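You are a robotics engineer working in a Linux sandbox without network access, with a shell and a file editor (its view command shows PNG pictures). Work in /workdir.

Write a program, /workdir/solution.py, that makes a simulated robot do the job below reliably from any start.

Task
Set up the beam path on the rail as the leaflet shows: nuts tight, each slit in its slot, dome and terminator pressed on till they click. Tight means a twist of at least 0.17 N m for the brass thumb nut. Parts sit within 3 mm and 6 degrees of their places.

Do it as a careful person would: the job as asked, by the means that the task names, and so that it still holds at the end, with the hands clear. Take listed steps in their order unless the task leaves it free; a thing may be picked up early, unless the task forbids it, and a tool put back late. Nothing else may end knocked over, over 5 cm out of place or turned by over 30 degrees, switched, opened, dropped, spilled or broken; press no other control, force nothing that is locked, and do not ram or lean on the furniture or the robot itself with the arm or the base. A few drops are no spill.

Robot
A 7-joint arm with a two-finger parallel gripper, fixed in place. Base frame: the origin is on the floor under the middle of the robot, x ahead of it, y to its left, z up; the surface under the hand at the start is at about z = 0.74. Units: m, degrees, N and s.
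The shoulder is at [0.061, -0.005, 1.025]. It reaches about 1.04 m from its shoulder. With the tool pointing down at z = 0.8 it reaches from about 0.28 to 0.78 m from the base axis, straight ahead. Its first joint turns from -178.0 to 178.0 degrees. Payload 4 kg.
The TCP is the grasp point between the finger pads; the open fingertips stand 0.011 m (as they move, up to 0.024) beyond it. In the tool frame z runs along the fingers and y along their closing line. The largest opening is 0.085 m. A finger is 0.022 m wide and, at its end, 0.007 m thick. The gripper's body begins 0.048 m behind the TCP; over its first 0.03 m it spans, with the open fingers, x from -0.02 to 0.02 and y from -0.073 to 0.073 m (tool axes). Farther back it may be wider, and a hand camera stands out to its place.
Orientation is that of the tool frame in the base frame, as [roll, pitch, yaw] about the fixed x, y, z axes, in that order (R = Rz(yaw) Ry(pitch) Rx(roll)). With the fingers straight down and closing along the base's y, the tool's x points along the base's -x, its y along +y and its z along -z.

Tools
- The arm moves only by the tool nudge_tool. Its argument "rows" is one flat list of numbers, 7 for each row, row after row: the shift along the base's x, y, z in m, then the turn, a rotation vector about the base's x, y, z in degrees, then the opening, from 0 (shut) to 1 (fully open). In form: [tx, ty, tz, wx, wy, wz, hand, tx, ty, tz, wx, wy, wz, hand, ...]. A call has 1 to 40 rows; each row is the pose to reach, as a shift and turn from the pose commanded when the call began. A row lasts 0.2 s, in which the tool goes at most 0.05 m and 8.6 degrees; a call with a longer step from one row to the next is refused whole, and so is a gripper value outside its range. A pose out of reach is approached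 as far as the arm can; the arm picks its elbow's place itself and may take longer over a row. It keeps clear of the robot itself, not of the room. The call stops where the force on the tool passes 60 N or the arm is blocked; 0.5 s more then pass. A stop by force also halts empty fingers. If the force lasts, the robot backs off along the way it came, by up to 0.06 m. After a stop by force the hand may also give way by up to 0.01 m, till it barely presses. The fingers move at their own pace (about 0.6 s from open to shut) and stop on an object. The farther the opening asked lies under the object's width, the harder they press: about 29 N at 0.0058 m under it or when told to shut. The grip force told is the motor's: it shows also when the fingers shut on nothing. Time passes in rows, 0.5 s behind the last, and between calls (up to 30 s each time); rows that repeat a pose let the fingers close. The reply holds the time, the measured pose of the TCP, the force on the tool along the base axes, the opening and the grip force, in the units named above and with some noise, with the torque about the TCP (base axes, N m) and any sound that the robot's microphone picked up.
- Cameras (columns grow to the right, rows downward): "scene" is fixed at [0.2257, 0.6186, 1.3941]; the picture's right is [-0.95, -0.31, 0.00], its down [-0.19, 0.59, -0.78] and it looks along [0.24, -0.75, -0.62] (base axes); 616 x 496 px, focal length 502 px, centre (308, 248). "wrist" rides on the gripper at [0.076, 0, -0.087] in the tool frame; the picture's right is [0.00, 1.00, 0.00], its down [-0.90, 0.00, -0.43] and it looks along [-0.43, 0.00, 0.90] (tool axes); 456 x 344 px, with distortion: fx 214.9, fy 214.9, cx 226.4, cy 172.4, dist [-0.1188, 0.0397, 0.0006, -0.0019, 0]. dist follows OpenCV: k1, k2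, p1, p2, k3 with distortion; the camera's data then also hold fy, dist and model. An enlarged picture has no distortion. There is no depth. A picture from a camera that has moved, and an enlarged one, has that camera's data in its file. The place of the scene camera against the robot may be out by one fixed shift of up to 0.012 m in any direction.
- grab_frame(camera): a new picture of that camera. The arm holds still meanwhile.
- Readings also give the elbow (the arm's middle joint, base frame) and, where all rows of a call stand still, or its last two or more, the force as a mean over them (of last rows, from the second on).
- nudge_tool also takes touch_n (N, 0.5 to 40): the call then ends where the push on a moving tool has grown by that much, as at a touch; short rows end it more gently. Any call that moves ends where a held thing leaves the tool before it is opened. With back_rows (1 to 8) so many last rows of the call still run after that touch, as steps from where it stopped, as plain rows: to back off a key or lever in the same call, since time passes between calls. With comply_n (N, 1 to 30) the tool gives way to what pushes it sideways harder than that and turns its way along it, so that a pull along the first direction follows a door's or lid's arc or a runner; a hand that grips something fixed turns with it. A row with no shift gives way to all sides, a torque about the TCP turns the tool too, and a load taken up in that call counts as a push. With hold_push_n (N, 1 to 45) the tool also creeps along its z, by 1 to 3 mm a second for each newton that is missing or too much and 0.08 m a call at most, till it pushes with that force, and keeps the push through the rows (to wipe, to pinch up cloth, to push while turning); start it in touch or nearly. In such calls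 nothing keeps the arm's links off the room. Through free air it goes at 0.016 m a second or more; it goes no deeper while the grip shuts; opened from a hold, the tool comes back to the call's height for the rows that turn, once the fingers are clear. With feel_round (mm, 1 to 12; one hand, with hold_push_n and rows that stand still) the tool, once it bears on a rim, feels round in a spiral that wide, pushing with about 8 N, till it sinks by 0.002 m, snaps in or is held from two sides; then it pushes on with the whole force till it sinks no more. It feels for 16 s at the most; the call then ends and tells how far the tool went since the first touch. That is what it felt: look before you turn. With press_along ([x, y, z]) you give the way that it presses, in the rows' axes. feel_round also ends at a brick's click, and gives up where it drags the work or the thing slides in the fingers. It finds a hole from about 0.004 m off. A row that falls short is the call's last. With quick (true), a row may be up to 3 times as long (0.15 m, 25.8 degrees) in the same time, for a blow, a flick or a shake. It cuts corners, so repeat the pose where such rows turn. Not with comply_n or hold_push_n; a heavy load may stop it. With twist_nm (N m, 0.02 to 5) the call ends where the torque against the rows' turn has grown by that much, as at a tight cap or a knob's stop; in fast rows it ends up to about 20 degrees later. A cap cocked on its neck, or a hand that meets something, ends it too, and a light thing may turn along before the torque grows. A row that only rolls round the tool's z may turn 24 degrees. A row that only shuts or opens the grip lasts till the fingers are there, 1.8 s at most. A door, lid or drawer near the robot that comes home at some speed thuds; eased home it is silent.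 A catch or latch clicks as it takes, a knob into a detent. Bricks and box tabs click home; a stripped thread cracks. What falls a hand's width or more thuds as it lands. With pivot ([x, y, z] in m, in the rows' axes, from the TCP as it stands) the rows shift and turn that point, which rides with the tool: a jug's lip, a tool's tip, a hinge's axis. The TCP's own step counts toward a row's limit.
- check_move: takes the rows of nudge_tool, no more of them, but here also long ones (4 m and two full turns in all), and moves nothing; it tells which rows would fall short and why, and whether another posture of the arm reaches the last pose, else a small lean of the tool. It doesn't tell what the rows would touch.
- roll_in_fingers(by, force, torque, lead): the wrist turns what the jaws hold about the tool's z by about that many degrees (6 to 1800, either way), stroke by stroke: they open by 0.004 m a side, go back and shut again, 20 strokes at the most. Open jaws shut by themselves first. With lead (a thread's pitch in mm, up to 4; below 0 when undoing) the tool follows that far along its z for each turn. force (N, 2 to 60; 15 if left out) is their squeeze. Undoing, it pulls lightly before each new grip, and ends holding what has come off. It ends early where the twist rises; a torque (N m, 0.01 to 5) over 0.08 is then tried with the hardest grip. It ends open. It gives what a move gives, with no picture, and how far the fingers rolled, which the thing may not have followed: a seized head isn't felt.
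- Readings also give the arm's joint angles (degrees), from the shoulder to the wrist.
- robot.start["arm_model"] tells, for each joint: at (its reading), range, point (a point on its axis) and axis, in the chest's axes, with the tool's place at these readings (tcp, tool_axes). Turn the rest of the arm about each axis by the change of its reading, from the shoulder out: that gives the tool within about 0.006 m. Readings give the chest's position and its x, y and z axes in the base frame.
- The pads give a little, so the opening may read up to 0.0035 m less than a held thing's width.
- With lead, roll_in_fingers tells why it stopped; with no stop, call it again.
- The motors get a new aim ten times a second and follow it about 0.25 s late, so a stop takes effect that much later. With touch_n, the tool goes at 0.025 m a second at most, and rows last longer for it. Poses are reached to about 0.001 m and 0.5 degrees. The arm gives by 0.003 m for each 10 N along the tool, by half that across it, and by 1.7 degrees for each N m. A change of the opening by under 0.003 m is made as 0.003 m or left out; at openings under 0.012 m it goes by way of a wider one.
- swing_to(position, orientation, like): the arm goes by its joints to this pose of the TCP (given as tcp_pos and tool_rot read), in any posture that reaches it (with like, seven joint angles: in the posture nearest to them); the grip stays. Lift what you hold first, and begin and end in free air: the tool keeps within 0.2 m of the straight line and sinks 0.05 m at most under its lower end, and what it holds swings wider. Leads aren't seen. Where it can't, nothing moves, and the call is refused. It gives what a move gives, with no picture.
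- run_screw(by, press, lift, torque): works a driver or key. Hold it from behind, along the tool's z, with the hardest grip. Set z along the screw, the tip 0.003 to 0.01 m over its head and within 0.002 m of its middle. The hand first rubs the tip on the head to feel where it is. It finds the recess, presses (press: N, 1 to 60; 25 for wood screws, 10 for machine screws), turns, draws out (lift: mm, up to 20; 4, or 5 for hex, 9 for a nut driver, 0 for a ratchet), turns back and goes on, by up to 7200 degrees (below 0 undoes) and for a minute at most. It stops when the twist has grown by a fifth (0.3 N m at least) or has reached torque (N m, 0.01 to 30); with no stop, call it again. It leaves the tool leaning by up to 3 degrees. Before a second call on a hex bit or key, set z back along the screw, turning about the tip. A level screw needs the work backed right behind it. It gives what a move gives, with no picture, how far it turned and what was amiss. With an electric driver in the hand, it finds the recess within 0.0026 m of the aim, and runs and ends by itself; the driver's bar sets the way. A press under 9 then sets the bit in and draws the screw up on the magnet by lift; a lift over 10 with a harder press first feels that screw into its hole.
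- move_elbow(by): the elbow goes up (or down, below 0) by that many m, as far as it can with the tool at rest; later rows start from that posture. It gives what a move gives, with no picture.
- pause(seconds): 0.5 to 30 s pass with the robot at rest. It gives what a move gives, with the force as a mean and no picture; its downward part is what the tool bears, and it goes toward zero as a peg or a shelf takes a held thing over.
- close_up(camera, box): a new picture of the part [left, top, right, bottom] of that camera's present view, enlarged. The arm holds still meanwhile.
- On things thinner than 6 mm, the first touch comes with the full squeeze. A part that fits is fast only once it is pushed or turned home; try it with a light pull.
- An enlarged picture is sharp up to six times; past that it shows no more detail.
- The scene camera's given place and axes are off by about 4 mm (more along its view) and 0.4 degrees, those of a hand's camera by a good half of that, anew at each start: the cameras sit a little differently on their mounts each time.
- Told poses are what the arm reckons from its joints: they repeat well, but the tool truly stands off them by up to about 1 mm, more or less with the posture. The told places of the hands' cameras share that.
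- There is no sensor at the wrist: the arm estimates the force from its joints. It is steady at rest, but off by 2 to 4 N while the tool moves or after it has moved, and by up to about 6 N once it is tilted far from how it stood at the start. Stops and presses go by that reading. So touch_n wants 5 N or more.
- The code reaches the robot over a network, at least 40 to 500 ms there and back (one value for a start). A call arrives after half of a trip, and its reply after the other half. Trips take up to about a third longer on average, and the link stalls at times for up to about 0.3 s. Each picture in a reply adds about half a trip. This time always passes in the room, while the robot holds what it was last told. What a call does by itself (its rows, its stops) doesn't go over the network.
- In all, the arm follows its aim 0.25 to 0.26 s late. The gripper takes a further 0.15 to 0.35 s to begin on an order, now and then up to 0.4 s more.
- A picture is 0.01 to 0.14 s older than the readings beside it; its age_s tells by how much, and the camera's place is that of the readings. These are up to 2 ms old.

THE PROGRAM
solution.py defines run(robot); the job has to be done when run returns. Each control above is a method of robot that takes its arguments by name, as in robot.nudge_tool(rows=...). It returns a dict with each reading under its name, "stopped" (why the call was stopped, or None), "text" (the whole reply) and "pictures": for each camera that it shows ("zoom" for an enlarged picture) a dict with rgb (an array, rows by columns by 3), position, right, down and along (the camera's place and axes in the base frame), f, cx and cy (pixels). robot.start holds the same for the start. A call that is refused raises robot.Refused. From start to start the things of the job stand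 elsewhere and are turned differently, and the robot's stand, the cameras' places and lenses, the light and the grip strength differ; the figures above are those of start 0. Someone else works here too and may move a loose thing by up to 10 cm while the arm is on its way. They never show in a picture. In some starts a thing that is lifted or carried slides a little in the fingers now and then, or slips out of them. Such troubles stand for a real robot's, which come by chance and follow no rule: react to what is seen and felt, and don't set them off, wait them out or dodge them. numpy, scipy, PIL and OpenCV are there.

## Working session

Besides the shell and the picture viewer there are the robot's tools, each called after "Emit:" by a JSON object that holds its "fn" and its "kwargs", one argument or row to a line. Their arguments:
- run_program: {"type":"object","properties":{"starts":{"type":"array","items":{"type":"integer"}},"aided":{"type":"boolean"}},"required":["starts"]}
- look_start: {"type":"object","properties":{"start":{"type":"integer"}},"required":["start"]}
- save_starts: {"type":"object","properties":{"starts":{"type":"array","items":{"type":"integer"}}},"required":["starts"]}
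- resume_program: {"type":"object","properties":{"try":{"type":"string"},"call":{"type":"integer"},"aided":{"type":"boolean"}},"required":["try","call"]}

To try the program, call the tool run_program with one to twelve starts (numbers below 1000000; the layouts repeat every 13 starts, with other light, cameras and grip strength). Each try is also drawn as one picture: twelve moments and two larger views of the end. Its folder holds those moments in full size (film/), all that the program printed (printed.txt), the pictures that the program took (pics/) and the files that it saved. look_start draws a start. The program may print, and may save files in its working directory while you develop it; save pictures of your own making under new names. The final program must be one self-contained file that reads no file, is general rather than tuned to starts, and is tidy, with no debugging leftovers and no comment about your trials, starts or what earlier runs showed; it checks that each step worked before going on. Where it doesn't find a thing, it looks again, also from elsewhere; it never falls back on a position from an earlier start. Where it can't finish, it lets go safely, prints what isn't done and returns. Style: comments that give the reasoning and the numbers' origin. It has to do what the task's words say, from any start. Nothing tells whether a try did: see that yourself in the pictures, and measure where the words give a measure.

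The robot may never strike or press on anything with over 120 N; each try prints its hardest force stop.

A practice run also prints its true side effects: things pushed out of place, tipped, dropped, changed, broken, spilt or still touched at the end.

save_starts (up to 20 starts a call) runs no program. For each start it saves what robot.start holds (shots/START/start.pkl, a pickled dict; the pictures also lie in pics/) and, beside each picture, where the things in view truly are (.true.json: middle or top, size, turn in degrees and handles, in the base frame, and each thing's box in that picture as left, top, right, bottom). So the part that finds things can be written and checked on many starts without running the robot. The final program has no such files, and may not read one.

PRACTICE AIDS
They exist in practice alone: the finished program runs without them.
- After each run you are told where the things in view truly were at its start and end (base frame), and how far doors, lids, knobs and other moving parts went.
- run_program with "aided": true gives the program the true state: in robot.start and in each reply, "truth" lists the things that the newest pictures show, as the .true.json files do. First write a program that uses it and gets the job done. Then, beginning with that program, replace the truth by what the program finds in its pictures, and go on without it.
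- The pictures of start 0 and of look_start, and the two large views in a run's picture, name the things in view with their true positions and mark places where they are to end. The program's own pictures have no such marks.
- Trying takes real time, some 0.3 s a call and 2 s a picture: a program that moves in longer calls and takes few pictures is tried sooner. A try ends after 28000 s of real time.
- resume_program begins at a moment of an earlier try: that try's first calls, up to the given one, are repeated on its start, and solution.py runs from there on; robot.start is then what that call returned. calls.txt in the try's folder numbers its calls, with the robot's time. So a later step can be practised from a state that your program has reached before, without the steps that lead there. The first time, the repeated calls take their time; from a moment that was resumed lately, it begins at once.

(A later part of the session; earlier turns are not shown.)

```bash
cd /workdir && cat dev/src/b_models.py
```

```text
# ------------------------------------------------------------------ the hand

def fingertip(opening):
    """How far (mm) the tips stand beyond the TCP: they swing on 57.5 mm links, 11 mm when open."""
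    return 11.0 + math.sqrt(57.5 ** 2 - (opening / 2 - 5.5) ** 2) - 44.0


@functools.cache
def hand_shape(opening, in_sight=False):
    """The gripper, its camera and the wrist in the tool frame, at an opening in whole mm; or only what the camera sees of them."""
    h, tip = opening / 2, fingertip(opening)
    links = [  # half width, outline (y, z): pad, its backing, knuckle, inner link, outer link
        (11.0, [(h, tip), (h + 7, tip), (h + 7, tip - 38), (h, tip - 38)]),
        (9.0, [(h + 7, tip - 9), (h + 14, tip - 12), (h + 14, tip - 40), (h + 7, tip - 40)]),
        (13.5, [(h + 1, tip - 37), (h + 14, tip - 34), (h + 31, tip - 45), (h + 30, tip - 56), (h + 2, tip - 49)]),
        (19.5, [(h + 2, tip - 42), (h + 9, tip - 38), (h + 14, tip - 46), (19, -80), (8, -76)]),
        (19.5, [(h + 19, tip - 50), (h + 27, tip - 45), (h + 32, tip - 51), (60 + h / 4, -86), (56, -96), (28, -88)])]
    solids = [[(x, side * y, z) for x in (-half, half) for y, z in outline]
              for side in (1, -1) for half, outline in links]
    solids.append(turned([(36, -62), (44, -80), (44, -140)], sides=12) * [0.88, 1, 1])     # the body
    if not in_sight:                        # the camera, its plug, its bracket and the wrist
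        solids += [block(62, 96, -15, 15, -125, -91), block(-58, -36, -22, 22, -135, -83),
                   block(30, 75, -47, 47, -185, -146), turned([(41, -140), (48, -350)], sides=12)]
    return Shape([("dark", corners) for corners in solids], spacing=12)


def hand_at(tool, opening, in_sight=False):
    return Thing("hand", hand_shape(int(round(opening)), in_sight), tool)


# ------------------------------------------------------------------ the job's parts
# All sizes are in mm, measured by fitting these models to close pictures from several sides.
# On the rail and its carriers x runs from the tube to the detector, and y from the studs to the pins.

TABLE = 0.740
STUD_Y, PIN_Y, FOOT = -58.4, 31.1, 8.0
STATIONS = {"silver": -103.1, "stage": -5.8, "teal": 91.6, "detector": 181.6}
SLOTS = (-33.6, -8.5, 15.0, 38.7)           # of the silver holder; the teal one is its mirror image
SOCKET_Y, LAMP_X, RAIL_HEIGHT = 48.1, -192.8, 19.5
WINDOWS = {"orange": 14.0, "red": 0.6, "yellow": 8.0, "blue": 1.0, "green": 6.0, "white": 12.0, "purple": 10.0}


def slit_shape(colour):
    """A steel plate with a dark window, under a coloured cap. The orange cassettes are thicker."""
    plate, cap = (7.95, 8.0) if colour == "orange" else (2.0, 4.5)
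    half = WINDOWS[colour] / 2
    window = [[(side * plate, y, 16 + z) for y, z in ((-10, -half), (10, -half), (10, half), (-10, half))] for side in (1, -1)]
    return Shape([(colour, block(-cap, cap, -15, 15, 32.1, 46, 1.3)), ("grey", block(-plate, plate, -14.8, 14.8, 0.2, 32.1))],
                 patches=[("dark" if half > 1 else "grey", w, (side, 0, 0)) for w, side in zip(window, (1, -1))])


def carrier_shape(colour, solids, lines, hollows, foot_end=40.0):
    holes = [(circle(3.7, FOOT, 0, y, 12), UP, 0.0) for y in (STUD_Y, PIN_Y)]
    return Shape([(colour, block(-13, 13, -70, foot_end, 0, FOOT))] + solids, holes + lines, 3.0, hollows=hollows)


def holder_shape(colour, mirror):
    lines, hollows = [], []
    for k, x in enumerate(np.multiply(SLOTS, mirror)):
        half = 3.7 if k else 9.8
        lines += mouth(oblong(x, 0, half, 16.9, 48), oblong(x, 0, half - 1.2, 15.7, 46.8))
        hollows.append(block(x - half, x + half, -16.9, 16.9, FOOT, 52))
    return carrier_shape(colour, [(colour, block(-48, 48, -22, 22, FOOT, 48))], lines, hollows)


def stage_shape():
    solids = [("bright", turned([(23.7, 19.5), (23.7, 29)], sides=32)), ("bright", turned([(9, FOOT), (9, 19.5)], sides=8)),
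              ("bright", block(-8.8, 8.8, SOCKET_Y - 8.8, SOCKET_Y + 8.8, FOOT, 27))]
    lines = (mouth(circle(20.1, 29, sides=32), circle(18.6, 27.5, sides=32))
             + mouth(oblong(0, SOCKET_Y, 6.9, 6.9, 27), oblong(0, SOCKET_Y, 5.9, 5.9, 26)))
    hollows = [turned([(20.1, 22), (20.1, 33)]), block(-6.9, 6.9, SOCKET_Y - 6.9, SOCKET_Y + 6.9, FOOT, 31)]
    return carrier_shape("bright", solids, lines, hollows, foot_end=57.5)


def detector_shape():
    solids = [("grey", block(-20.5, 20, -23, 23, FOOT, 62, 3)), ("grey", block(20, 25.8, -20, 20, 16, 58)),
              ("grey", turned([(7.9, 62), (7.9, 70)]))]
    return carrier_shape("bright", solids, mouth(circle(5.4, 70), circle(4.4, 69)), [turned([(5.4, 60), (5.4, 74)])])


def rail_shape():
    """Its origin lies in the top face, under the beam."""
    solids = [("dark", block(-217.5, 217.5, -80, 44.5, -16, 0)), ("cream", block(-216.2, -169.8, -30, 30, -4, 70, 5)),
              ("brass", turned([(11, 0), (11, 3), (7, 8)], sides=12)[:, ::-1] + [-170, 0, 35]),
              ("dark", turned([(8.4, 70), (8.4, 76.5), (7, 78)], LAMP_X, 0, 16)),
              ("grey", turned([(4, 78), (4, 83), (1.5, 86)], LAMP_X, 0, 12))]
    for x in STATIONS.values():
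        solids += [("grey", turned([(2.7, 0), (2.7, 16), (2, 16.6)], x, STUD_Y, 12)),
                   ("grey", turned([(2.9, 0), (2.9, 7.7), (1.5, 10.2)], x, PIN_Y, 12))]
    return Shape(solids, spacing=4.0)


def tray_shape():
    """The cream tray: two racks, four pegs for the nuts and a ring for the terminator."""
    solids = [("cream", block(-109.8, 109.8, -99.4, 99.4, 0, 8)), ("grey", turned([(8, 8), (8, 15.8)], -30.3, -55.2, 16))]
    solids += [("grey", turned([(2.3, 8), (2.3, 16.7)], -76.2, y, 10)) for y in (-74.3, -24.6, 25.1, 74.8)]
    lines, hollows = [(circle(4.8, 15.8, -30.3, -55.2, 12), UP, 0.0)], [turned([(4.8, 8), (4.8, 20)], -30.3, -55.2, 12)]
    for x in (26.6, 82.6):
        solids.append(("grey", block(x - 20.9, x + 20.9, -76, 76, 8, 24.5)))
        for y, half in ((59.7, 2.6), (19.9, 8.7), (-19.9, 2.6), (-59.7, 2.6)):
            lines.append((oblong(x, y, 15.7, half, 24.5), UP, 0.0))
            hollows.append(block(x - 15.7, x + 15.7, y - half, y + half, 10, 28))
    return Shape(solids, lines, 3.0, hollows=hollows)


def leaflet_shape():
    """The sheet leans back by 29 degrees. Its drawings of the rail tell it from other pale things."""
    R = turn((0, 1, 0), 29.2)
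    drawings = [("dark", [(-74, 26), (-197, 26), (-197, 61), (-74, 61)])]
    for colour, y, z in (("dark", 197, 211), ("grey", 62, 208), ("grey", -74, 211), ("grey", 197, 28), ("dark", 62, 39)):
        drawings.append((colour, [(y, z), (y - 116, z - 19), (y - 124, z + 4), (y - 18, z + 22)]))
    return Shape([("bright", block(0, 2, -210.6, 210.6, 0, 303.5) @ R.T)], spacing=8,
                 patches=[(colour, np.c_[np.zeros(4), corners] @ R.T, -R[:, 0]) for colour, corners in drawings])


SHAPES = {colour: slit_shape(colour) for colour in WINDOWS}
SHAPES.update(
    silver=holder_shape("bright", 1), teal=holder_shape("teal", -1), stage=stage_shape(), detector=detector_shape(),
    rail=rail_shape(), tray=tray_shape(),
    screen=Shape([("dark", block(-5, 5, -5, 5, 0, 50, 0.8)), ("brass", block(-1.4, 1.4, -62, -5, 33, 49))], spacing=2.0),
    nut=Shape([("brass", turned([(12.4, 5.1), (12.4, 15)], sides=32)), ("brass", turned([(7.3, 0), (7.3, 5.1)]))],
              patches=[("bore", circle(4.2, 15, sides=12), UP), ("bore", circle(4.2, 0, sides=12), -UP)],
              hollows=[turned([(3.5, -3), (3.5, 18)], sides=12)], round_about_z=True),
    powder=Shape([("grey", turned([(17.5, 0), (17.5, 14)], sides=36))], patches=[("pink", circle(11.6, 14), UP)],
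                 round_about_z=True),
    dome=Shape([("amber", turned([(12.4, 0), (12.4, 15.3), (11, 20.9), (6.3, 23.6), (0.5, 24.4)], sides=32))],
               [(circle(9, 0), -UP, 0.0)], hollows=[turned([(9, -3), (9, 20)])], round_about_z=True),
    terminator=Shape([("dark", turned([(7, 6.7), (7.6, 7.3), (7.6, 24), (5.8, 25.8)])),
                      ("brass", turned([(3.2, 0), (3.9, 0.7), (3.9, 6.7)], sides=16))], spacing=1.2, round_about_z=True))

# Things to keep clear of. The cart stands in the bench's notch and the basket at its far end; both
# are drawn in the frame of the cream tray, which is fixed to the bench.
SHAPES.update(
    leaflet=leaflet_shape(),
    mat=Shape([("navy", block(-148.8, 148.8, -90.3, 90.3, 0, 8)), ("grey", block(49, 65, -20, -4, 8, 24))], spacing=6,
              patches=[("bright", oblong(-141, 0, 6, 50, 8), UP)], hollows=[block(50, 64, -19, -5, 8, 28)]),
    easel=Shape([("white", [(x, y, z) for y in (-222, 222) for x, z in ((-12, 0), (143, 280), (175, 280), (260, 0))])], spacing=8),
    cart=Shape([("grey", turned([(14, -30), (14, 160)], 150, -91, 12)), ("grey", block(150, 600, -560, -91, -30, 125))], spacing=8),
    basket=Shape([("white", block(257, 553, 587, 819, 0, 95))], spacing=8))
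```

```bash
cd /workdir && cat dev/src/c_view.py
```

```text
# ------------------------------------------------------------------ pictures and edge fitting

def camera_pose(picture):
    return pose(picture["position"], np.c_[picture["right"], picture["down"], picture["along"]])


class Mount:
    """How a camera truly sits against its told pose (in its own frame), and how it sees the table."""

    def __init__(self, metres, degrees):
        self.error, self.table_colour = np.eye(4), np.full(3, 165.0)
        self.spread = np.r_[[metres] * 3, [np.radians(degrees)] * 3]


class View:
    """One picture as a pinhole image, with the things that ride in front of the lens.

    Pictures from one station share one shift: the error of the arm's told pose there.
    """

    def __init__(self, picture, mount, hand=(), shift=None):
        self.mount, self.hand, self.shift = mount, list(hand), np.zeros(3) if shift is None else shift
        self.told = camera_pose(picture)
        # The told centre counts from the picture's corner; OpenCV counts from the first pixel's middle.
        self.f, self.c = float(picture["f"]), np.array([picture["cx"], picture["cy"]]) - 0.5
        self.rgb = np.ascontiguousarray(picture["rgb"])
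        self.size = np.array(self.rgb.shape[1::-1])
        self.dist = picture.get("dist")
        if self.dist is not None:
            K = np.array([[self.f, 0, self.c[0]], [0, picture.get("fy", self.f), self.c[1]], [0, 0, 1]])
            self.rgb = cv2.undistort(self.rgb, K, np.asarray(self.dist, float))
        self._colours, self._edge_maps = {}, {}

    @property
    def T(self):
        return shifted(self.told @ self.mount.error, self.shift)

    @property
    def eye(self):
        return self.T[:3, 3]

    def project(self, points):
        T = self.T
        q = (np.asarray(points) - T[:3, 3]) @ T[:3, :3]
        return q[..., :2] / np.maximum(q[..., 2:], 1e-3) * self.f + self.c

    def rays(self, pixels):
        xy = (np.asarray(pixels, float) - self.c) / self.f
        return unit(np.concatenate([xy, np.ones(xy.shape[:-1] + (1,))], -1)) @ self.T[:3, :3].T

    def on_level(self, pixels, z):
        rays = self.rays(pixels)
        return self.eye + rays * (z - self.eye[2]) / np.minimum(rays[..., 2:], -1e-3)

    def inside(self, pixels, border=2):
        return np.all((pixels >= border) & (pixels <= self.size - 1 - border), -1)

    def pixel_size(self, point):
        return abs((point - self.eye) @ self.T[:3, 2]) / self.f

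    def may_show(self, thing):
        middle, corner = self.rays([self.size / 2, (0, 0)])
        to_thing = thing.centre - self.eye
        half_width = np.degrees(np.arcsin(min(1.0, thing.shape.radius / np.linalg.norm(to_thing))))
        return half_width >= 90 or angle_between(middle, to_thing) < half_width + 1.2 * angle_between(middle, corner)

    def shows(self, point, border=0.0):
        point = np.asarray(point)
        return bool(self.inside(self.project(point), border / self.pixel_size(point))
                    and not hidden_by(self.hand, point[None], self.eye)[0])

    def gradient(self):
        smooth = cv2.GaussianBlur(self.rgb.astype(np.float32), (0, 0), 0.8)
        return [cv2.Sobel(smooth, cv2.CV_32F, *d, scale=0.125) for d in ((1, 0), (0, 1))]

    def edge_strength(self, pixels, normals):
        """Colour change across a line at these pixels, less the change along it (levels a pixel)."""
        gx, gy = (sample(g, pixels) for g in self.gradient)
        nx, ny = normals[..., :1], normals[..., 1:]
        across, along = gx * nx + gy * ny, gy * nx - gx * ny
        return np.sqrt(np.maximum(np.mean(across * across - along * along, -1), 0))

    def edge_maps(self, blur):
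        """For each of the WAYS that an edge may run: how much better than by chance (in percent) one is found
        at each pixel, give or take some pixels of blur. In print and other clutter, chance is high."""
        if blur not in self._edge_maps:
            strength, shares, normals = edge_ways(*self.gradient)
            pixels = np.float32(np.indices(self.size).T)
            crest = (strength > sample(strength, pixels + normals)) & (strength >= sample(strength, pixels - normals))
            maps = []
            for share in shares:
                near = np.minimum(cv2.GaussianBlur(crest * saturate(strength) * share, (0, 0), blur) * 2.5 * blur, 1)
                maps.append(np.int8(100 * (near - cv2.blur(near, (10 * blur + 1,) * 2))))
            self._edge_maps[blur] = np.array(maps)
        return self._edge_maps[blur]

    def clear(self):
        """Mask of the pixels that the hand leaves free."""
        mask = np.ones(self.rgb.shape[:2], np.uint8)
        for corners in (apply(thing.T, corners) for thing in self.hand for _, corners in thing.shape.solids):
            if ((corners - self.eye) @ self.T[:3, 2]).min() > 0.005:
                cv2.fillConvexPoly(mask, cv2.convexHull(np.round(self.project(corners)).astype(np.int32)), 0)
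        return cv2.erode(mask, np.ones((5, 5), np.uint8)) > 0

    def colour(self, name):
        """How well each pixel fits a named colour, 0 to 1; "clear" is whatever the hand leaves free."""
        if name not in self._colours:
            rgb = cv2.GaussianBlur(self.rgb.astype(np.float32), (0, 0), 0.9)
            # Balancing on the table (a faintly green grey) takes out the light's and camera's cast.
            fits = 1 if name == "clear" else colour_fit(name, rgb * np.float32([0.60, 0.62, 0.61] / self.mount.table_colour), rgb > 249)
            self._colours[name] = np.uint8(255 * fits * self.clear)
        return self._colours[name] / np.float32(255)


WAYS = 8                                    # directions that edges are sorted into


def edge_ways(gx, gy):
    """From a picture's colour gradients: the strength of its edges, their shares in the WAYS, and their normals."""
    even, mixed = np.mean(gy * gy - gx * gx, -1), -2 * np.mean(gx * gy, -1)
    square = np.hypot(even, mixed) + 1e-6
    shares = [np.maximum((even * math.cos(a) + mixed * math.sin(a)) / square, 0) ** 2 for a in np.arange(WAYS) * 2 * np.pi / WAYS]
    along = np.arctan2(mixed, even) / 2
    return np.sqrt(square), shares, np.stack([-np.sin(along), np.cos(along)], -1)


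def way_of(tangents):
    return np.round(heading(tangents) / 180 * WAYS).astype(int) % WAYS


# Hue (degrees) and saturation ranges, read off balanced pictures of the parts. The dome is "amber".
HUES = {"pink": (331, 351, 0.19, 0.46), "red": (354, 371, 0.42, 0.95), "orange": (14, 25, 0.48, 1), "amber": (24.5, 35, 0.5, 1),
        "brass": (35, 44.5, 0.42, 0.84), "yellow": (42.3, 49, 0.6, 1), "green": (108, 148, 0.3, 0.9), "teal": (165, 200, 0.3, 1),
        "blue": (212, 234, 0.42, 0.9), "purple": (252, 282, 0.25, 0.75), "cream": (36, 62, 0.085, 0.26),
        "navy": (197, 229, 0.11, 0.33), "white": (20, 66, 0.03, 0.1)}


def within(values, low, high, soft):
    return np.clip(np.minimum(values - low, high - values) / soft + 0.5, 0, 1)


def colour_fit(name, rgb, clipped):
    """0 to 1 for each balanced pixel, on a scale where the table's value is 0.62."""
    if name in HUES:
        # A clipped channel may be any brighter, so it gets what this colour would have beside the next channel.
        low, high, pale, strong = HUES[name]
        typical = cv2.cvtColor(np.float32([[[(low + high) / 2 % 360, (pale + strong) / 2, 1]]]), cv2.COLOR_HSV2RGB)[0, 0]
        glaring = clipped.any(-1)
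        light, unknown = rgb[glaring] / typical, clipped[glaring]
        light = np.where(unknown.all(1), light.max(1), light[np.arange(len(light)), np.argmax(typical * ~unknown, 1)])
        rgb[glaring] = np.maximum(rgb[glaring], light[:, None] * typical * unknown)
    hue, saturation, value = np.moveaxis(cv2.cvtColor(rgb, cv2.COLOR_RGB2HSV), -1, 0)
    if name == "dark":
        return within(value, -1, 0.27, 0.12) * within(saturation * value, -1, 0.06, 0.04)
    if name == "grey":
        return within(saturation * value, -1, 0.15, 0.06)
    if name == "white":                     # ivory: too pale for its hue to be read, but warmer than the table
        red, green, blue = np.moveaxis(cv2.GaussianBlur(rgb, (0, 0), 1.2) + 1e-3, -1, 0)
        return within(red / green, 0.988, 1.07, 0.016) * within(blue / green, 0.91, 0.995, 0.025) * within(value, 0.42, 9, 0.45)
    if name == "bright":                    # bare metal, which may mirror anything pale
        return within(saturation * value, -1, 0.15, 0.06) * within(value, 0.36, 9, 0.2)
    if name == "table":
        return within(saturation, -1, 0.1, 0.03) * within(value, 0.48, 0.74, 0.06)
    if name == "bore":
        return within(value, -1, 0.36, 0.2)
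    fits = within(wrapped(hue - (low + high) / 2), (low - high) / 2, (high - low) / 2, 2.5)
    return fits * within(saturation, pale, strong + 0.05 * (strong == 1), min(pale / 2, 0.1)) * within(value, 0.1, 1.4, 0.08)


def sample(image, pixels):
    """Bilinear samples of an image at pixel positions of any array shape."""
    flat = np.asarray(pixels, np.float32).reshape(-1, 2)
    rows = -(-len(flat) // 256)
    padded = np.zeros((max(rows, 1) * 256, 2), np.float32)
    padded[:len(flat)] = flat
    values = cv2.remap(image, padded.reshape(-1, 256, 2), None, cv2.INTER_LINEAR, borderMode=cv2.BORDER_REPLICATE)
    return values.reshape((-1,) + image.shape[2:])[:len(flat)].reshape(np.shape(pixels)[:-1] + image.shape[2:])


def saturate(strength):
    """0 to 1: an edge of 3 levels a pixel stands clear of the cameras' grain (about 1)."""
    return strength ** 2 / (strength ** 2 + 9.0)


class Trace:
    """The edges of a thing that one view shows, and where the picture has them."""

    def __init__(self, thing, view, others=(), most=500):
        self.thing, self.view, shape = thing, view, thing.shape
        self.index = np.zeros(0, int)
        if not view.may_show(thing):
            return
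        index, _ = shape.visible_edges(thing.local(view.eye))
        points = apply(thing.T, shape.points[index])
        seen = view.inside(view.project(points), 4)
        index, points = index[seen], points[seen]
        stride = max(1, len(index) // most)
        index, points = index[::stride], points[::stride]
        hidden = hidden_by(others, points, view.eye, 0.4 * MM) | hidden_by(view.hand, points, view.eye)
        self.index = index[~hidden]
        self.stride = stride

    def place(self):
        shape, T = self.thing.shape, self.thing.T
        self.points = apply(T, shape.points[self.index])
        self.pixels = self.view.project(self.points)
        step = self.view.project(self.points + 1e-4 * shape.tangents[self.index] @ T[:3, :3].T) - self.pixels
        self.scale = self.view.pixel_size(self.points.mean(0))
        self.normals = unit(step[:, ::-1] * [1, -1])
        # An edge counts by the length (mm) that it has in the picture, so one seen end-on hardly counts.
        self.length = shape.length[self.index] * self.stride * np.linalg.norm(step, axis=1) * self.scale / 1e-4

    def measure(self, reach):
        """Offsets (pixels) to the likeliest edge within reach (m) of each sample, and their weights."""
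        self.place()
        reach = max(reach / self.scale, 1.3)
        steps = np.arange(-math.ceil(2 * reach) - 1, math.ceil(2 * reach) + 2.0)
        line = self.pixels[:, None] + steps[:, None] * self.normals[:, None]
        g = self.view.edge_strength(line, self.normals[:, None]) * self.view.inside(line, 1)
        left, mid, right = g[:, :-2], g[:, 1:-1], g[:, 2:]
        peak = (mid > left) & (mid >= right)
        offset = steps[1:-1] + np.clip(0.5 * (left - right) / np.minimum(left - 2 * mid + right, -1e-6), -0.5, 0.5)
        nearness = np.exp(-0.5 * (offset / reach) ** 2)
        best = np.argmax(peak * saturate(mid) * (mid + 1) ** 0.3 * nearness, 1)
        rows = np.arange(len(best))
        self.offset = offset[rows, best]
        self.found = (peak * saturate(mid) * nearness)[rows, best]
        self.reach = reach


def traces_of(thing, views, others=(), most=500):
    others = [o for o in others if o is not thing]
    return [t for t in (Trace(thing, view, others, most) for view in views) if len(t.index) >= 6]


def edge_support(thing, views, others=(), reach=0.35 * MM, level_only=False):
    """The share of the thing's expected edges (or of those level in the picture) that do show, and their length in mm."""
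    found = total = 0.0
    for trace in traces_of(thing, views, others):
        trace.measure(reach)
        length = trace.length * (trace.normals[:, 1] ** 2 if level_only else 1)
        found, total = found + trace.found @ length, total + length.sum()
    return found / max(total, 1e-9), total


class Tether:
    """Holds a thing to its present pose in a fit, by standard deviations (mm, degrees) along and
    about the axes of a frame; unless given, these are the base's axes through the thing's middle."""

    def __init__(self, thing, shift, degrees, frame=None):
        self.thing, self.prior = thing, thing.T.copy()
        T = inverse(pose(thing.centre) if frame is None else frame) @ thing.T
        R = T[:3, :3]
        moves = np.block([[R, np.cross(T[:3, 3], R.T).T], [np.zeros((3, 3)), R]])
        moves /= np.r_[np.broadcast_to(shift, 3) * MM, np.radians(np.broadcast_to(degrees, 3))][:, None]
        self.stiffness = moves.T @ moves


def fit(tethers, views, reaches, others=(), mounts=(), most=500):
    """Move tethered things (and camera mounts) till their edges lie on the pictures' edges.

    Robust Gauss-Newton, two steps for each search reach (mm). The arm's told pose errs by some
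    tenths of a millimetre with the posture, so while a mount is fitted, every station that
    pictures were taken from may shift by that much as well.
    """
    things = [tether.thing for tether in tethers]
    stations = list({id(view.shift): view.shift for view in views}.values()) if mounts else []
    first_mount, first_station = 6 * len(things), 6 * (len(things) + len(mounts))
    size = first_station + 3 * len(stations)
    stiffness = linalg.block_diag(*[t.stiffness for t in tethers], *[np.diag(m.spread ** -2.0) for m in mounts],
                                  *[np.eye(3) / (0.4 * MM) ** 2] * len(stations))
    for reach in reaches:
        traces = [(k, trace) for k, thing in enumerate(things)
                  for trace in traces_of(thing, views, list(others) + list(things), most)]
        for _ in range(2):
            away = [to_twist(inverse(t.prior) @ t.thing.T) for t in tethers]
            away = np.concatenate(away + [to_twist(m.error) for m in mounts] + stations)
            H, b = stiffness.copy(), -stiffness @ away
            for k, trace in traces:
                trace.measure(reach * MM)
                view, T = trace.view, trace.view.T
                q = (trace.points - T[:3, 3]) @ T[:3, :3]
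                n = trace.normals
                in_camera = np.c_[n, -np.sum(n * q[:, :2], 1) / q[:, 2]] * (view.f / q[:, 2:])
                in_base = in_camera @ T[:3, :3].T
                in_thing = in_base @ things[k].T[:3, :3]
                J = np.zeros((len(q), size))
                J[:, 6 * k:6 * k + 6] = np.c_[in_thing, np.cross(things[k].shape.points[trace.index], in_thing)]
                if view.mount in mounts:
                    i = first_mount + 6 * list(mounts).index(view.mount)
                    J[:, i:i + 6] = -np.c_[in_camera, np.cross(q, in_camera)]
                    i = first_station + 3 * [id(s) for s in stations].index(id(view.shift))
                    J[:, i:i + 3] = -in_base
                # Errors along an edge go together: 4 mm count as one reading, a picture as 15 at most.
                weight = trace.found * trace.length / 4.0
                weight = weight / (1 + weight.sum() / 15.0) / (0.6 * trace.reach) ** 2
                H += J.T @ (J * weight[:, None])
                b += J.T @ (weight * trace.offset)
            step = np.linalg.solve(H, b)
            for k, thing in enumerate(things):
                thing.T = thing.T @ from_twist(step[6 * k:6 * k + 6])
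            for k, mount in enumerate(mounts):
                mount.error = mount.error @ from_twist(step[first_mount + 6 * k:first_mount + 6 * k + 6])
            for k, shift in enumerate(stations):
                shift += step[first_station + 3 * k:first_station + 3 * k + 3]
```

```bash
cd /workdir && cat dev/src/d_find.py
```

```text
# ------------------------------------------------------------------ finding the small parts

# The colour that gives each kind of part away, and how much each colour counts in a fit.
MARK = {"nut": "brass", "powder": "pink", "dome": "amber", "terminator": "dark"}
COLOUR_WEIGHT = {"grey": 0.15, "bore": 1.0}


def level_picture(view, image, xs, ys, z):
    """An image of the view, redrawn as a map of the level z (rows along y, columns along x)."""
    T = view.T
    K = np.array([[view.f, 0, view.c[0]], [0, view.f, view.c[1]], [0, 0, 1]])
    grid = np.c_[[xs[1] - xs[0], 0, 0], [0, ys[1] - ys[0], 0], np.array([xs[0], ys[0], z]) - T[:3, 3]]
    H = K @ T[:3, :3].T @ grid
    level = cv2.warpPerspective(image, H, (len(xs), len(ys)), flags=cv2.INTER_LINEAR | cv2.WARP_INVERSE_MAP)
    level[H[2, 0] * np.arange(len(xs)) + H[2, 1] * np.arange(len(ys))[:, None] + H[2, 2] < 0.02] = 0
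    return level


def by_station(views):
    groups = {}
    for view in views:
        groups.setdefault(id(view.shift), []).append(view)
    return list(groups.values())


class Votes:
    """A grid of points over the table, each with how well the stations agree on its colour."""

    def __init__(self, views, low, high, step=2.5 * MM):
        self.stations, self.step = by_station(views), step
        self.xs, self.ys = (np.arange(low[i], high[i], step) for i in (0, 1))
        self.zs = np.arange(low[2], high[2], 2 * step)
        self.points = np.stack(np.meshgrid(self.zs, self.ys, self.xs, indexing="ij")[::-1], -1)
        self.seen_by = self._sum("clear")

    def _sum(self, colour):
        return np.array([sum(np.max([level_picture(v, v.colour(colour), self.xs, self.ys, z) for v in group], 0)
                             for group in self.stations) for z in self.zs])

    def peaks(self, colour, known, most):
        """The best separate spots of a colour that lie in none of the known things."""
        # Squaring favours what all stations agree on over the streak that one leaves along its rays.
        votes = (self._sum(colour) / np.maximum(self.seen_by, 2)) ** 2
        for thing in known:
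            near = (votes > 0.02) & (np.linalg.norm(self.points - thing.centre, axis=-1) < thing.shape.radius + 0.004)
            votes[near] *= thing.distance(self.points[near]) > 1.5 * MM
        blobs = ndimage.gaussian_filter(votes, (0.8, 1.6, 1.6), mode="constant")
        if colour in ("dark", "white"):     # the floor and the leaflet have these too, but in sheets
            blobs -= 1.2 * ndimage.gaussian_filter(votes, (0.8, 6, 6), mode="nearest")
        found = []
        while len(found) < most and blobs.max() > 0.04:
            spot = self.points.reshape(-1, 3)[blobs.argmax()]
            blobs[np.linalg.norm(self.points - spot, axis=-1) < 0.017] = 0
            for _ in range(3):
                near = np.linalg.norm(self.points - spot, axis=-1) < 0.014
                spot = np.average(self.points[near], 0, votes[near] + 1e-9)
            found.append(spot)
        return found


def directions(count):
    """Evenly spread unit vectors, from straight up to straight down."""
    z = np.linspace(1, -1, count)
    a = np.arange(count) * np.pi * (3 - 5 ** 0.5)
    return np.c_[np.sqrt(1 - z * z) * np.cos(a), np.sqrt(1 - z * z) * np.sin(a), z]


@functools.cache
def attitudes(round_about_z):
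    """All the ways that a part may lie, some 15 degrees apart; slits are alike after half a turn."""
    rolls = [turn(UP, a) for a in ([0] if round_about_z else range(0, 180, 15))]
    return np.array([rotation_between(UP, d) @ roll for d in directions(180) for roll in rolls])


def closest_views(views, point, radius):
    """From each station the picture that shows the most round a point; the sharper one if several do."""
    best = []
    for group in by_station(views):
        def merit(view):
            room = np.minimum(view.project(point), view.size - view.project(point)).min() * view.pixel_size(point)
            return min(room, radius) - view.pixel_size(point)
        view = max(group, key=merit)
        if view.inside(view.project(point)):
            best.append(view)
    return best


def colour_match(shape, R, p, views, others=()):
    """How well the surface's colours show in the pictures, for many poses (R, p) at once."""
    got, asked = np.zeros(len(R)), np.full(len(R), 1e-6)
    for colour in set(shape.skin_colours):
        index = np.flatnonzero(shape.skin_colours == colour)
        stride = 1 + len(index) // 50
        index = index[::stride]
        points = np.einsum("kij,nj->kni", R, shape.skin[index]) + p[:, None]
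        normals = np.einsum("kij,nj->kni", R, shape.skin_normals[index])
        for view in views:
            pixels = view.project(points)
            weight = np.maximum(normals @ unit(view.eye - p[0]), 0) * stride * COLOUR_WEIGHT.get(colour, 1.0)
            weight *= sample(view.colour("clear"), pixels) * view.inside(pixels, 0)
            if others:
                weight *= ~hidden_by(others, points.reshape(-1, 3), view.eye, 0.5 * MM).reshape(weight.shape)
            got += np.sum(weight * sample(view.colour(colour), pixels), 1)
            asked += weight.sum(1)
    return got / asked


def sunk(shape, R, p, solid_things):
    """How deep (m) each pose lies in the table or in other things."""
    probes = shape.skin[::1 + len(shape.skin) // 60]
    points = np.einsum("kij,nj->kni", R, probes) + p[:, None]
    depth = TABLE - points[..., 2].min(1)
    for thing in solid_things:
        if thing.distance(p[:1])[0] < 3 * shape.radius:
            inside = thing.shape.depth_in(thing.local(points.reshape(-1, 3)))
            depth = np.maximum(depth, inside.reshape(len(R), -1).max(1))
    return np.maximum(depth, 0)


def likeness(thing, views, others):
    """0 to 1: how well edges and colours together bear a pose out."""
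    others = [o for o in others if o is not thing and o.distance(thing.centre[None])[0] < 0.08]
    R, p = thing.T[None, :3, :3], thing.T[None, :3, 3]
    support, length = edge_support(thing, views, others, 0.45 * MM)
    colours = colour_match(thing.shape, R, p, views, others)[0]
    return float(support * colours * length / (length + 30) * np.exp(-(sunk(thing.shape, R, p, others)[0] / 0.004) ** 2))


def mark_of(kind):
    """The middle of a part's telling colour."""
    return SHAPES[kind].skin[SHAPES[kind].skin_colours == MARK.get(kind, kind)].mean(0)


def best_pose(kind, spot, views, others):
    """The part whose telling colour lies at a spot, in its likeliest pose."""
    shape, mark, views = SHAPES[kind], mark_of(kind), closest_views(views, spot, 0.03)
    others = [o for o in others if o.distance(spot[None])[0] < 0.08]
    rng = np.random.default_rng(0)

    def merit(R, at):
        p = at - R @ mark
        return colour_match(shape, R, p, views) - sunk(shape, R, p, others) / 0.025

    def distinct(R, scores, most, degrees):
        kept = []
        for k in np.argsort(-scores):
            same = R[kept, :, 2] @ R[k, :, 2] > math.cos(math.radians(degrees))
            if not shape.round:
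                same &= np.abs(R[kept, :, 0] @ R[k, :, 0]) > math.cos(math.radians(degrees))
            if not same.any():
                kept.append(k)
                if len(kept) == most:
                    break
        return kept

    # Colours sort the attitudes, a random walk improves the best ones, and the edges decide.
    R = attitudes(shape.round)
    R = R[distinct(R, merit(R, np.tile(spot, (len(R), 1))), 24, 25)]
    at, rows = np.tile(spot, (len(R), 1)), np.arange(len(R))
    for size in (1, 0.8, 0.6, 0.4, 0.3):
        steps = rng.normal(size=(len(R), 24, 6)) * size
        steps[:, 0] = 0
        tried_R = Rotation.from_rotvec(0.12 * steps[..., 3:].reshape(-1, 3)).as_matrix() @ np.repeat(R, 24, 0)
        tried_at = (at[:, None] + 1.8 * MM * steps[..., :3]).reshape(-1, 3)
        scores = merit(tried_R, tried_at)
        best = scores.reshape(-1, 24).argmax(1) + 24 * rows
        R, at, scores = tried_R[best], tried_at[best], scores[best]
    results = []
    for k in distinct(R, scores, 8, 25):
        thing = Thing(kind, shape, pose(at[k] - R[k] @ mark, R[k]))
        fit([Tether(thing, 3, 12)], views, (2.0, 1.2, 0.7), others, most=150)
        results.append((likeness(thing, views, others), thing))
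    _, thing = max(results, key=lambda result: result[0])
    fit([Tether(thing, 2, 8)], views, (1.0, 0.6, 0.4), others)
    thing.likeness = likeness(thing, views, others)
    return thing


# ------------------------------------------------------------------ finding what stands upright

class Maps:
    """The pictures redrawn as maps of levels over the table, in which templates are slid about."""

    def __init__(self, views, low, high, step):
        self.stations, self.step = by_station(views), step
        self.xs, self.ys = (np.arange(low[i], high[i], step) for i in (0, 1))
        self.smooth, self.maps = {}, {}

    def _drawn(self, group, image_of, z):
        """One station's pictures on one level, and where they show anything."""
        drawn, shown = 0, np.zeros((len(self.ys), len(self.xs)), np.float32)
        for view in sorted(group, key=lambda v: v.f):
            clear = level_picture(view, view.colour("clear"), self.xs, self.ys, z) > 0.99
            level = level_picture(view, image_of(view), self.xs, self.ys, z)
            drawn, shown = np.where(clear.reshape(clear.shape + (1,) * (level.ndim - 2)), level, drawn), np.maximum(shown, clear)
        return drawn, cv2.erode(shown, np.ones((3, 3)))

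    def _smooth(self, view):
        if view not in self.smooth:
            sigma = max(0.35 * self.step * view.f / (view.eye[2] - TABLE), 0.3)
            self.smooth[view] = cv2.GaussianBlur(view.rgb.astype(np.float32), (0, 0), sigma)
        return self.smooth[view]

    def _edges(self, level):
        strength, shares, _ = edge_ways(*(cv2.Sobel(level, cv2.CV_32F, *d, scale=0.125) for d in ((1, 0), (0, 1))))
        return saturate(strength / 1.5) * np.array(shares)

    def get(self, what, level):
        """The map (in percent) of a colour or of "edges" at a level (counted in steps); 20 where nothing is seen."""
        if (what, level) not in self.maps:
            total, count = 0.2 * 0.1, 0.1
            for group in self.stations:
                image_of = self._smooth if what == "edges" else lambda view: view.colour(what)
                drawn, shown = self._drawn(group, image_of, TABLE + level * self.step)
                total, count = total + shown * (self._edges(drawn) if what == "edges" else drawn), count + shown
            self.maps[what, level] = np.uint8(100 * total / count + 0.5)
        return self.maps[what, level]

    def search(self, shape, z, most):
        """The best poses of a shape standing at height z, by its level edges and its top's colours."""
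        eye = shape.centre + [0, 0, 5.0]
        edges, _ = shape.visible_edges(eye)
        edges = edges[np.abs(shape.tangents[edges, 2]) < 0.9]
        rng = np.random.default_rng(0)
        edges = rng.choice(edges, min(110, len(edges)), False, shape.length[edges] / shape.length[edges].sum())
        top = np.flatnonzero((shape.skin_normals[:, 2] > 0.4) & ~shape.hides(shape.skin, eye))
        top = rng.choice(top, min(50, len(top)), False)
        points = np.vstack([shape.points[edges], shape.skin[top]])
        levels = np.round((points[:, 2] + z - TABLE) / self.step).astype(int)
        pad = int(np.abs(points).max() * 1.5 / self.step) + 2
        kinds = ["edges"] * len(edges) + list(shape.skin_colours[top])
        maps = {key: np.pad(m, [(0, 0)] * (m.ndim - 2) + [(pad, pad)] * 2, constant_values=20)
                for key in set(zip(kinds, levels)) for m in [self.get(*key)]}
        rows, columns = len(self.ys), len(self.xs)
        best, best_yaw = np.zeros((rows, columns), np.float32), np.zeros((rows, columns))
        for yaw in np.linspace(0, 360, int(np.clip(4.5 * shape.radius / self.step, 60, 150)), endpoint=False):
            offsets = np.round(points @ turn(UP, yaw).T / self.step).astype(int) + pad
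            ways = way_of(shape.tangents[edges] @ turn(UP, yaw).T)
            sums = np.zeros((2, rows, columns), np.uint16)
            for k, (i, j, _) in enumerate(offsets):
                layer = maps[kinds[k], levels[k]]
                sums[int(k >= len(edges))] += (layer[ways[k]] if k < len(edges) else layer)[j:j + rows, i:i + columns]
            score = sums[0] / np.float32(len(edges)) * (sums[1] / np.float32(len(top)) + 10)
            best_yaw[score > best] = yaw
            best = np.maximum(best, score)
        peaks = np.argwhere(best == cv2.dilate(best, np.ones((7, 7))))
        peaks = sorted(peaks, key=lambda peak: -best[tuple(peak)])[:most]
        return [flat_pose(self.xs[i], self.ys[j], z, best_yaw[j, i]) for j, i in peaks]


def find_upright(kind, maps, views, heights, others, tilt=0.01, rest=np.eye(4), model=None):
    """A thing at its likeliest place, standing (or lying as rest says) at one of these heights."""
    model = model or SHAPES[kind]
    shape, results = Shape.joined([(model, rest)]), []
    for z in heights:
        for T in maps.search(shape, z, 3):
            for flip in (0, 180):           # outlines are often alike after half a turn
                thing = Thing(kind, model, T @ pose(shape.centre) @ flat_pose(0, 0, 0, flip) @ pose(-shape.centre) @ rest)
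                near = closest_views(views, thing.centre, shape.radius) or views
                fit([Tether(thing, (10, 10, tilt), (tilt, tilt, 5))], near, np.array([1.5, 1, 0.6, 0.4]) * maps.step / MM, others, most=250)
                thing.likeness = likeness(thing, near, others)
                results.append(thing)
    return max(results, key=lambda thing: thing.likeness)


def find_large(kind, maps, views, others):
    """A carrier or the screen: standing on the bench, a tray or the rail, or else fallen over."""
    best = None
    for rest in [np.eye(4)] + [rest for rest, _ in rests(kind) if rest[2, 2] < 0.99]:
        thing = find_upright(kind, maps, views, TABLE + np.array([8, 0, RAIL_HEIGHT]) * MM, others, 3, rest)
        near = closest_views(views, thing.centre, thing.shape.radius) or views
        fit([Tether(thing, 2, 3)], near, (1.2, 0.8, 0.6, 0.45), others)
        thing.likeness = likeness(thing, near, others)
        best = thing if best is None or thing.likeness > best.likeness else best
        if best.likeness > (0.3 if kind == "screen" else 0.43):
            break
    return best


@functools.cache
def rests(kind):
    """The ways that a part can rest on the level z = 0, with the angle that would tip it: the most upright first."""
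    shape, found = SHAPES[kind], {}
    weights = [ConvexHull(corners).volume for _, corners in shape.solids]
    middle = np.average([(corners.min(0) + corners.max(0)) / 2 for _, corners in shape.solids], 0, weights)
    for plane in np.unique(ConvexHull(shape.corners).equations.round(5), axis=0):
        R = rotation_between(plane[:3], -UP)
        corners = (shape.corners - middle) @ R.T
        height = -corners[:, 2].min()
        face = corners[corners[:, 2] < 0.05 * MM - height, :2]
        margin = -ConvexHull(face, qhull_options="QJ").equations[:, 2].max() if len(face) > 2 else 0
        way = tuple(np.round([plane[2]] if shape.round else [plane[2], *np.abs(plane[:2])] if kind in WINDOWS else plane[:3], 1))
        if margin > 0.04 * height and way not in found:
            found[way] = pose(height * UP - R @ middle, R), np.degrees(np.arctan2(margin, height))
    return sorted(found.values(), key=lambda rest: -rest[0][2, 2])
```

```bash
cd /workdir && cat dev/src/e_arm.py
```

```text
# ------------------------------------------------------------------ the arm

# Lengths from robot.start["arm_model"]; the joints' ranges are j4 <= 145, |j6| <= 117, |j7| <= 175.
SHOULDER, UPPER_ARM, FOREARM, WRIST_TO_TCP = np.array([0.06, 0.0, 1.025]), 0.4208, 0.3143, 0.3095
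DOWN = np.diag([-1.0, 1.0, -1.0])
WIDE_OPEN = 85.0


class Trouble(Exception):
    """A step went wrong in a way that a fresh look and another try may mend."""


class Stuck(Exception):
    """The job can't be carried on."""


class Slipped(Trouble):
    def __init__(self, load):
        super().__init__(f"the {load.name} part slipped out of the fingers")
        self.load = load


def posture(tool):
    """Joint angles for tool poses with the elbow straight over the line from shoulder to wrist, and that line."""
    x, z = tool[..., :3, 0], tool[..., :3, 2]
    wrist = tool[..., :3, 3] - WRIST_TO_TCP * z - SHOULDER
    span = np.linalg.norm(wrist, axis=-1)

    def corner(a, b, opposite):
        return np.arccos(np.clip((a * a + b * b - opposite * opposite) / (2 * a * b), -1, 1))

    def dot(a, b):
        return np.sum(a * b, -1)

    j2 = np.arccos(wrist[..., 2] / span) - corner(UPPER_ARM, span, FOREARM)
    j4 = np.pi - corner(UPPER_ARM, FOREARM, span)
    out = unit(wrist * [1, 1, 0])
    side = np.cross(UP, out)
    forearm = out * np.sin(j2 + j4)[..., None] + UP * np.cos(j2 + j4)[..., None]
    under = dot(z, np.cross(side, forearm))
    bend = np.where(under < 0, -1.0, 1.0)
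    x_at_zero = np.cross(z, unit(np.cross(forearm, z))) * bend[..., None]
    joints = [np.arctan2(out[..., 1], out[..., 0]), j2, 0 * j2, j4, np.arctan2(-bend * dot(z, side), bend * under),
              bend * np.arccos(np.clip(dot(forearm, z), -1, 1)), np.arctan2(dot(np.cross(x, x_at_zero), z), dot(x, x_at_zero))]
    return np.degrees(np.stack(joints, -1)), wrist


def wrist_roll(joints):
    """The last joint's angle; where the wrist is nearly straight, joint 5 turns about the same axis."""
    return wrapped(joints[..., 6] + joints[..., 4] * np.clip((40 - np.abs(joints[..., 5])) / 20, 0, 1))


def strain(tool, most_roll=150):
    """A cost for tool poses: 0 where the arm is at ease, rising near its limits, infinite past them."""
    joints, wrist = posture(tool)
    span, out, bend = np.linalg.norm(wrist, axis=-1), np.hypot(wrist[..., 0], wrist[..., 1]), joints[..., 5]
    cost = np.clip((28 - bend) / 20, 0, 1.25) ** 2         # with the wrist straight, small moves swing the whole arm
    for value, easy, limit in ((span, 0.69, 0.727), (span, 0.31, 0.262), (out, 0.23, 0.16), (np.abs(bend), 100, 114),
                               (np.abs(wrist_roll(joints)), 90, most_roll)):
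        excess = np.maximum((value - easy) / (limit - easy), 0)
        cost = cost + np.where(excess > 1, np.inf, 2 * excess ** 2)
    return cost


def leaning(lean, yaw):
    """The tool's axes: pointing down, turned by yaw (degrees), then leaned by a rotation vector (radians)."""
    return Rotation.from_rotvec(lean).as_matrix() @ turn(UP, yaw) @ DOWN


def leg(start, goal, step, degrees, long_way=False, eased=True):
    """Tool poses along a straight line, at most a step (m) and some degrees apart. Lean and yaw change
    evenly, so that the hand never tips farther than at the ends; long_way takes the yaw the other way round."""
    leans = [rotation_between(-UP, T[:3, 2]) for T in (start, goal)]
    yaws = [heading((lean.T @ T[:3, :3] @ DOWN)[:, 0]) for lean, T in zip(leans, (start, goal))]
    leans = Rotation.from_matrix(leans).as_rotvec()
    spin = wrapped(yaws[1] - yaws[0])
    spin -= math.copysign(360, spin) * long_way
    way, tip = goal[:3, 3] - start[:3, 3], leans[1] - leans[0]
    count = max(np.linalg.norm(way) / step, (abs(spin) + np.degrees(np.linalg.norm(tip))) / degrees)
    s = np.linspace(0, 1, math.ceil(count * (1.5 if eased else 1) + 1e-6) + 1)[1:]
    return [pose(start[:3, 3] + k * way, leaning(leans[0] + k * tip, yaws[0] + k * spin))
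            for k in (s * s * (3 - 2 * s) if eased else s)]


class Arm:
    """The robot's controls, in terms of tool poses and openings in mm."""

    def __init__(self, robot):
        self.robot, self.asked = robot, WIDE_OPEN
        self.held, self.grip = None, 0.0            # the thing in the fingers, posed in the tool frame, and its width
        self.heard = ""                             # the sounds since this was last cleared
        self.headroom = 0.085                       # things may have been moved unseen, and the tallest is 78 mm
        self._read(robot.start)
        self.aim = self.tool                        # the pose last asked for, from which rows count

    def _read(self, reply):
        self.tool = pose(reply["tcp_pos"], Rotation.from_euler("xyz", reply["tool_rot"], degrees=True).as_matrix())
        self.opening, self.joints = reply["grip_width"] / MM, np.array(reply["joint angles"])
        self.elbow, self.force, self.stopped = np.array(reply["elbow"]), np.array(reply["force"]), reply.get("stopped")
        self.heard += str(reply.get("heard", ""))
        self.text = reply.get("text", "")  # dev

    def call(self, name, **arguments):
        try:
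            reply = getattr(self.robot, name)(**arguments)
        except self.robot.Refused as refusal:
            raise Trouble(f"{name} was refused: {refusal}") from None
        if "tcp_pos" in reply:
            self._read(reply)
        if self.held and self.opening < self.grip - 4:
            load, self.held, self.aim = self.load, None, self.tool
            raise Slipped(load)
        return reply

    @property
    def hand(self):
        return hand_at(self.tool, self.opening)

    @property
    def load(self):
        """What the fingers hold, posed in the base frame."""
        return self.held.at(self.tool @ self.held.T)

    def follow(self, poses, openings=None, **options):
        """A row for each pose. Tells whether a stop ended the move early."""
        steps = list(zip(poses, openings or itertools.repeat(self.asked)))
        while steps:
            rows, start = [], self.aim
            while steps and len(rows) < 40 and not (rows and np.linalg.norm(rows[-1][3:6]) > 155):
                end, self.asked = steps.pop(0)
                rows.append(np.r_[(end - start)[:3, 3], Rotation.from_matrix(end[:3, :3] @ start[:3, :3].T).as_rotvec(degrees=True),
                                  self.asked / WIDE_OPEN])
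            self.call("nudge_tool", rows=np.round(rows, 5).ravel().tolist(), **options)
            if self.stopped or "hold_push_n" in options:
                self.aim = self.tool
                return bool(self.stopped)
            # Each move misses its aim anew by some 0.35 mm, so only a large or a lasting miss is worth heeding,
            # and only while no load bends the arm.
            share = 0 if np.abs(self.force).max() > 7 else 0.2 if apart(end, self.tool)[0] < 2 * MM else 1
            self.aim = end @ from_twist(share * to_twist(inverse(end) @ self.tool))
        return False

    def move(self, *legs):
        """Go through free air along lists of poses, with a halt at each corner that the lag would cut."""
        poses = [T for poses in legs for T in poses + poses[-1:]]
        if self.follow(poses[:-1]):
            self.headroom = min(self.headroom + 0.04, 0.2)
            raise Trouble(f"the arm was stopped on its way: {self.stopped}")
        distance, degrees = apart(self.tool, poses[-1])
        if distance > 0.008 or degrees > 3:
            raise Trouble("the arm fell short of its aim")

    def line(self, goal, step=0.025):
        self.move(leg(self.aim, goal, step, 6))

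    def withdraw(self, way):
        """Leave a contact. Under load the arm stands off its aim, so this move makes no claim to arrive."""
        self.follow(leg(self.aim, shifted(self.aim, way), 0.015, 6))

    def feel(self, goal, newtons=8, step=1.5 * MM):
        """Creep towards a pose; tells whether a touch came first. The stop acts 0.25 s late and the arm
        gives 0.3 to 0.6 mm a newton, so rows of 1.5 mm add up to 6 N to the touch."""
        return self.follow(leg(self.aim, goal, step, 2, eased=False), touch_n=newtons)

    def feel_round(self):
        """From a touch on a rim, spiral till the held part finds its hole."""
        self.follow([self.aim] * 3, hold_push_n=10, feel_round=4, press_along=[0, 0, -1])

    def fingers(self, opening):
        self.asked = float(np.clip(opening, 0, WIDE_OPEN))
        self.follow([self.aim])

    def swing(self, goal):
        self.call("swing_to", position=goal[:3, 3].tolist(), like=posture(goal)[0].tolist(),
                  orientation=Rotation.from_matrix(goal[:3, :3]).as_euler("xyz", degrees=True).tolist())
        self.aim = self.tool
        if self.stopped:
            raise Trouble(f"the arm was stopped in a swing: {self.stopped}")

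    def raise_elbow(self):
        """Rows let the elbow wander aside, while strain() reckons with it on top."""
        sag = SHOULDER[2] + UPPER_ARM * math.cos(math.radians(posture(self.tool)[0][1])) - self.elbow[2]
        if sag > 0.015:
            self.call("move_elbow", by=sag + 0.02)
            log("  elbow", sag, self.joints)  # dev

    def travel(self, goal, room, opening=None):
        """Go up, across and down to a pose, no higher than it takes to clear the room's things."""
        opening = self.asked if opening is None else opening
        legs = route(self.aim, goal, max(self.opening, 0 if self.held else opening), self.held, room, self.headroom)
        if legs is None:
            raise Trouble("no free way leads to the next pose")
        legs = [leg(start, end, 0.03 if self.held else 0.04, 7.5, long_way) for start, end, long_way in legs]
        if opening != self.asked and len(legs[0]) > 1:      # the fingers change only once they are clear
            self.move(legs.pop(0))
        self.asked = opening
        self.move(*legs)
        self.raise_elbow()


def route(start, goal, opening, held, room, headroom, margin=0.015):
    """Legs (start, end, long_way) of a free way between two tool poses, or None."""

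    def gap(tool):
        least = room.gap(hand_at(tool, opening), margin)
        return room.gap(held.at(tool @ held.T), least) if held else least

    def lowest(tool):
        bodies = [hand_at(tool, opening)] + ([held.at(tool @ held.T)] if held else [])
        return min(apply(body.T, body.shape.corners)[:, 2].min() for body in bodies)

    def free(a, b, long_way, least, floor=TABLE):
        poses = leg(a, b, 0.02, 10, long_way, eased=False)
        rolls = wrist_roll(posture(np.array([a] + poses))[0])
        return (np.isfinite(strain(np.array(poses), 168)).all() and np.abs(np.diff(rolls)).max() < 150
                and all(lowest(T) >= floor and gap(T) >= least for T in poses))

    def lifted(tool, z):
        """The pose at height z, or as near to that as the arm reaches."""
        for height in np.arange(z, tool[2, 3], -0.01):
            if np.isfinite(strain(shifted(tool, (height - tool[2, 3]) * UP), 168)):
                return shifted(tool, (height - tool[2, 3]) * UP)
        return tool

    floor = TABLE + headroom * (np.linalg.norm((goal - start)[:2, 3]) > 0.06)
    near_start, near_goal = gap(start) - 1.5 * MM, gap(goal) - 1.5 * MM
    for by_middle in (False, True):
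        for z in np.arange(min(start[2, 3], goal[2, 3]), 1.25, 0.02):
            stops = [lifted(start, z), lifted(goal, z)]
            if by_middle:                   # round the base, or in from the edge of the reach
                middle = (start + goal)[:3, 3] / 2
                stops.insert(1, pose(unit(middle * [1, 1, 0]) * 0.5 + z * UP, leaning((0, 0, 0), heading(middle) + 180)))
            across = [next(((a, b, way) for way in (False, True) if free(a, b, way, margin, floor)), None)
                      for a, b in zip(stops, stops[1:])] if min(map(gap, stops)) >= margin else [None]
            if None not in across and free(start, stops[0], False, near_start) and free(stops[-1], goal, False, near_goal):
                return [(start, stops[0], False)] + across + [(stops[-1], goal, False)]
    return None


class Room:
    """The table and the things on it, for clearance checks."""

    def __init__(self, things):
        self.things = list(things)
        self.points = [apply(thing.T, thing.shape.probes) for thing in self.things]
        self.centres = np.array([thing.centre for thing in self.things]).reshape(-1, 3)
        self.radii = np.array([thing.shape.radius for thing in self.things])

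    def gap(self, body, most):
        """The least distance (m) between a body and the room, if that is under most."""
        probes = apply(body.T, body.shape.probes)
        low, high = probes.min(0), probes.max(0)
        most = min(most, low[2] - TABLE)
        away = np.linalg.norm(self.centres - np.clip(self.centres, low, high), axis=1) - self.radii
        near = np.flatnonzero(away < max(most, 0))
        if len(near):
            most = body.shape.gap(body.local(np.vstack([self.points[k] for k in near])), most)
        for k in near[self.radii[near] > 0.04]:     # a corner can get between the samples of a wide face
            most = self.things[k].shape.gap(self.things[k].local(probes), most)
        return most
```

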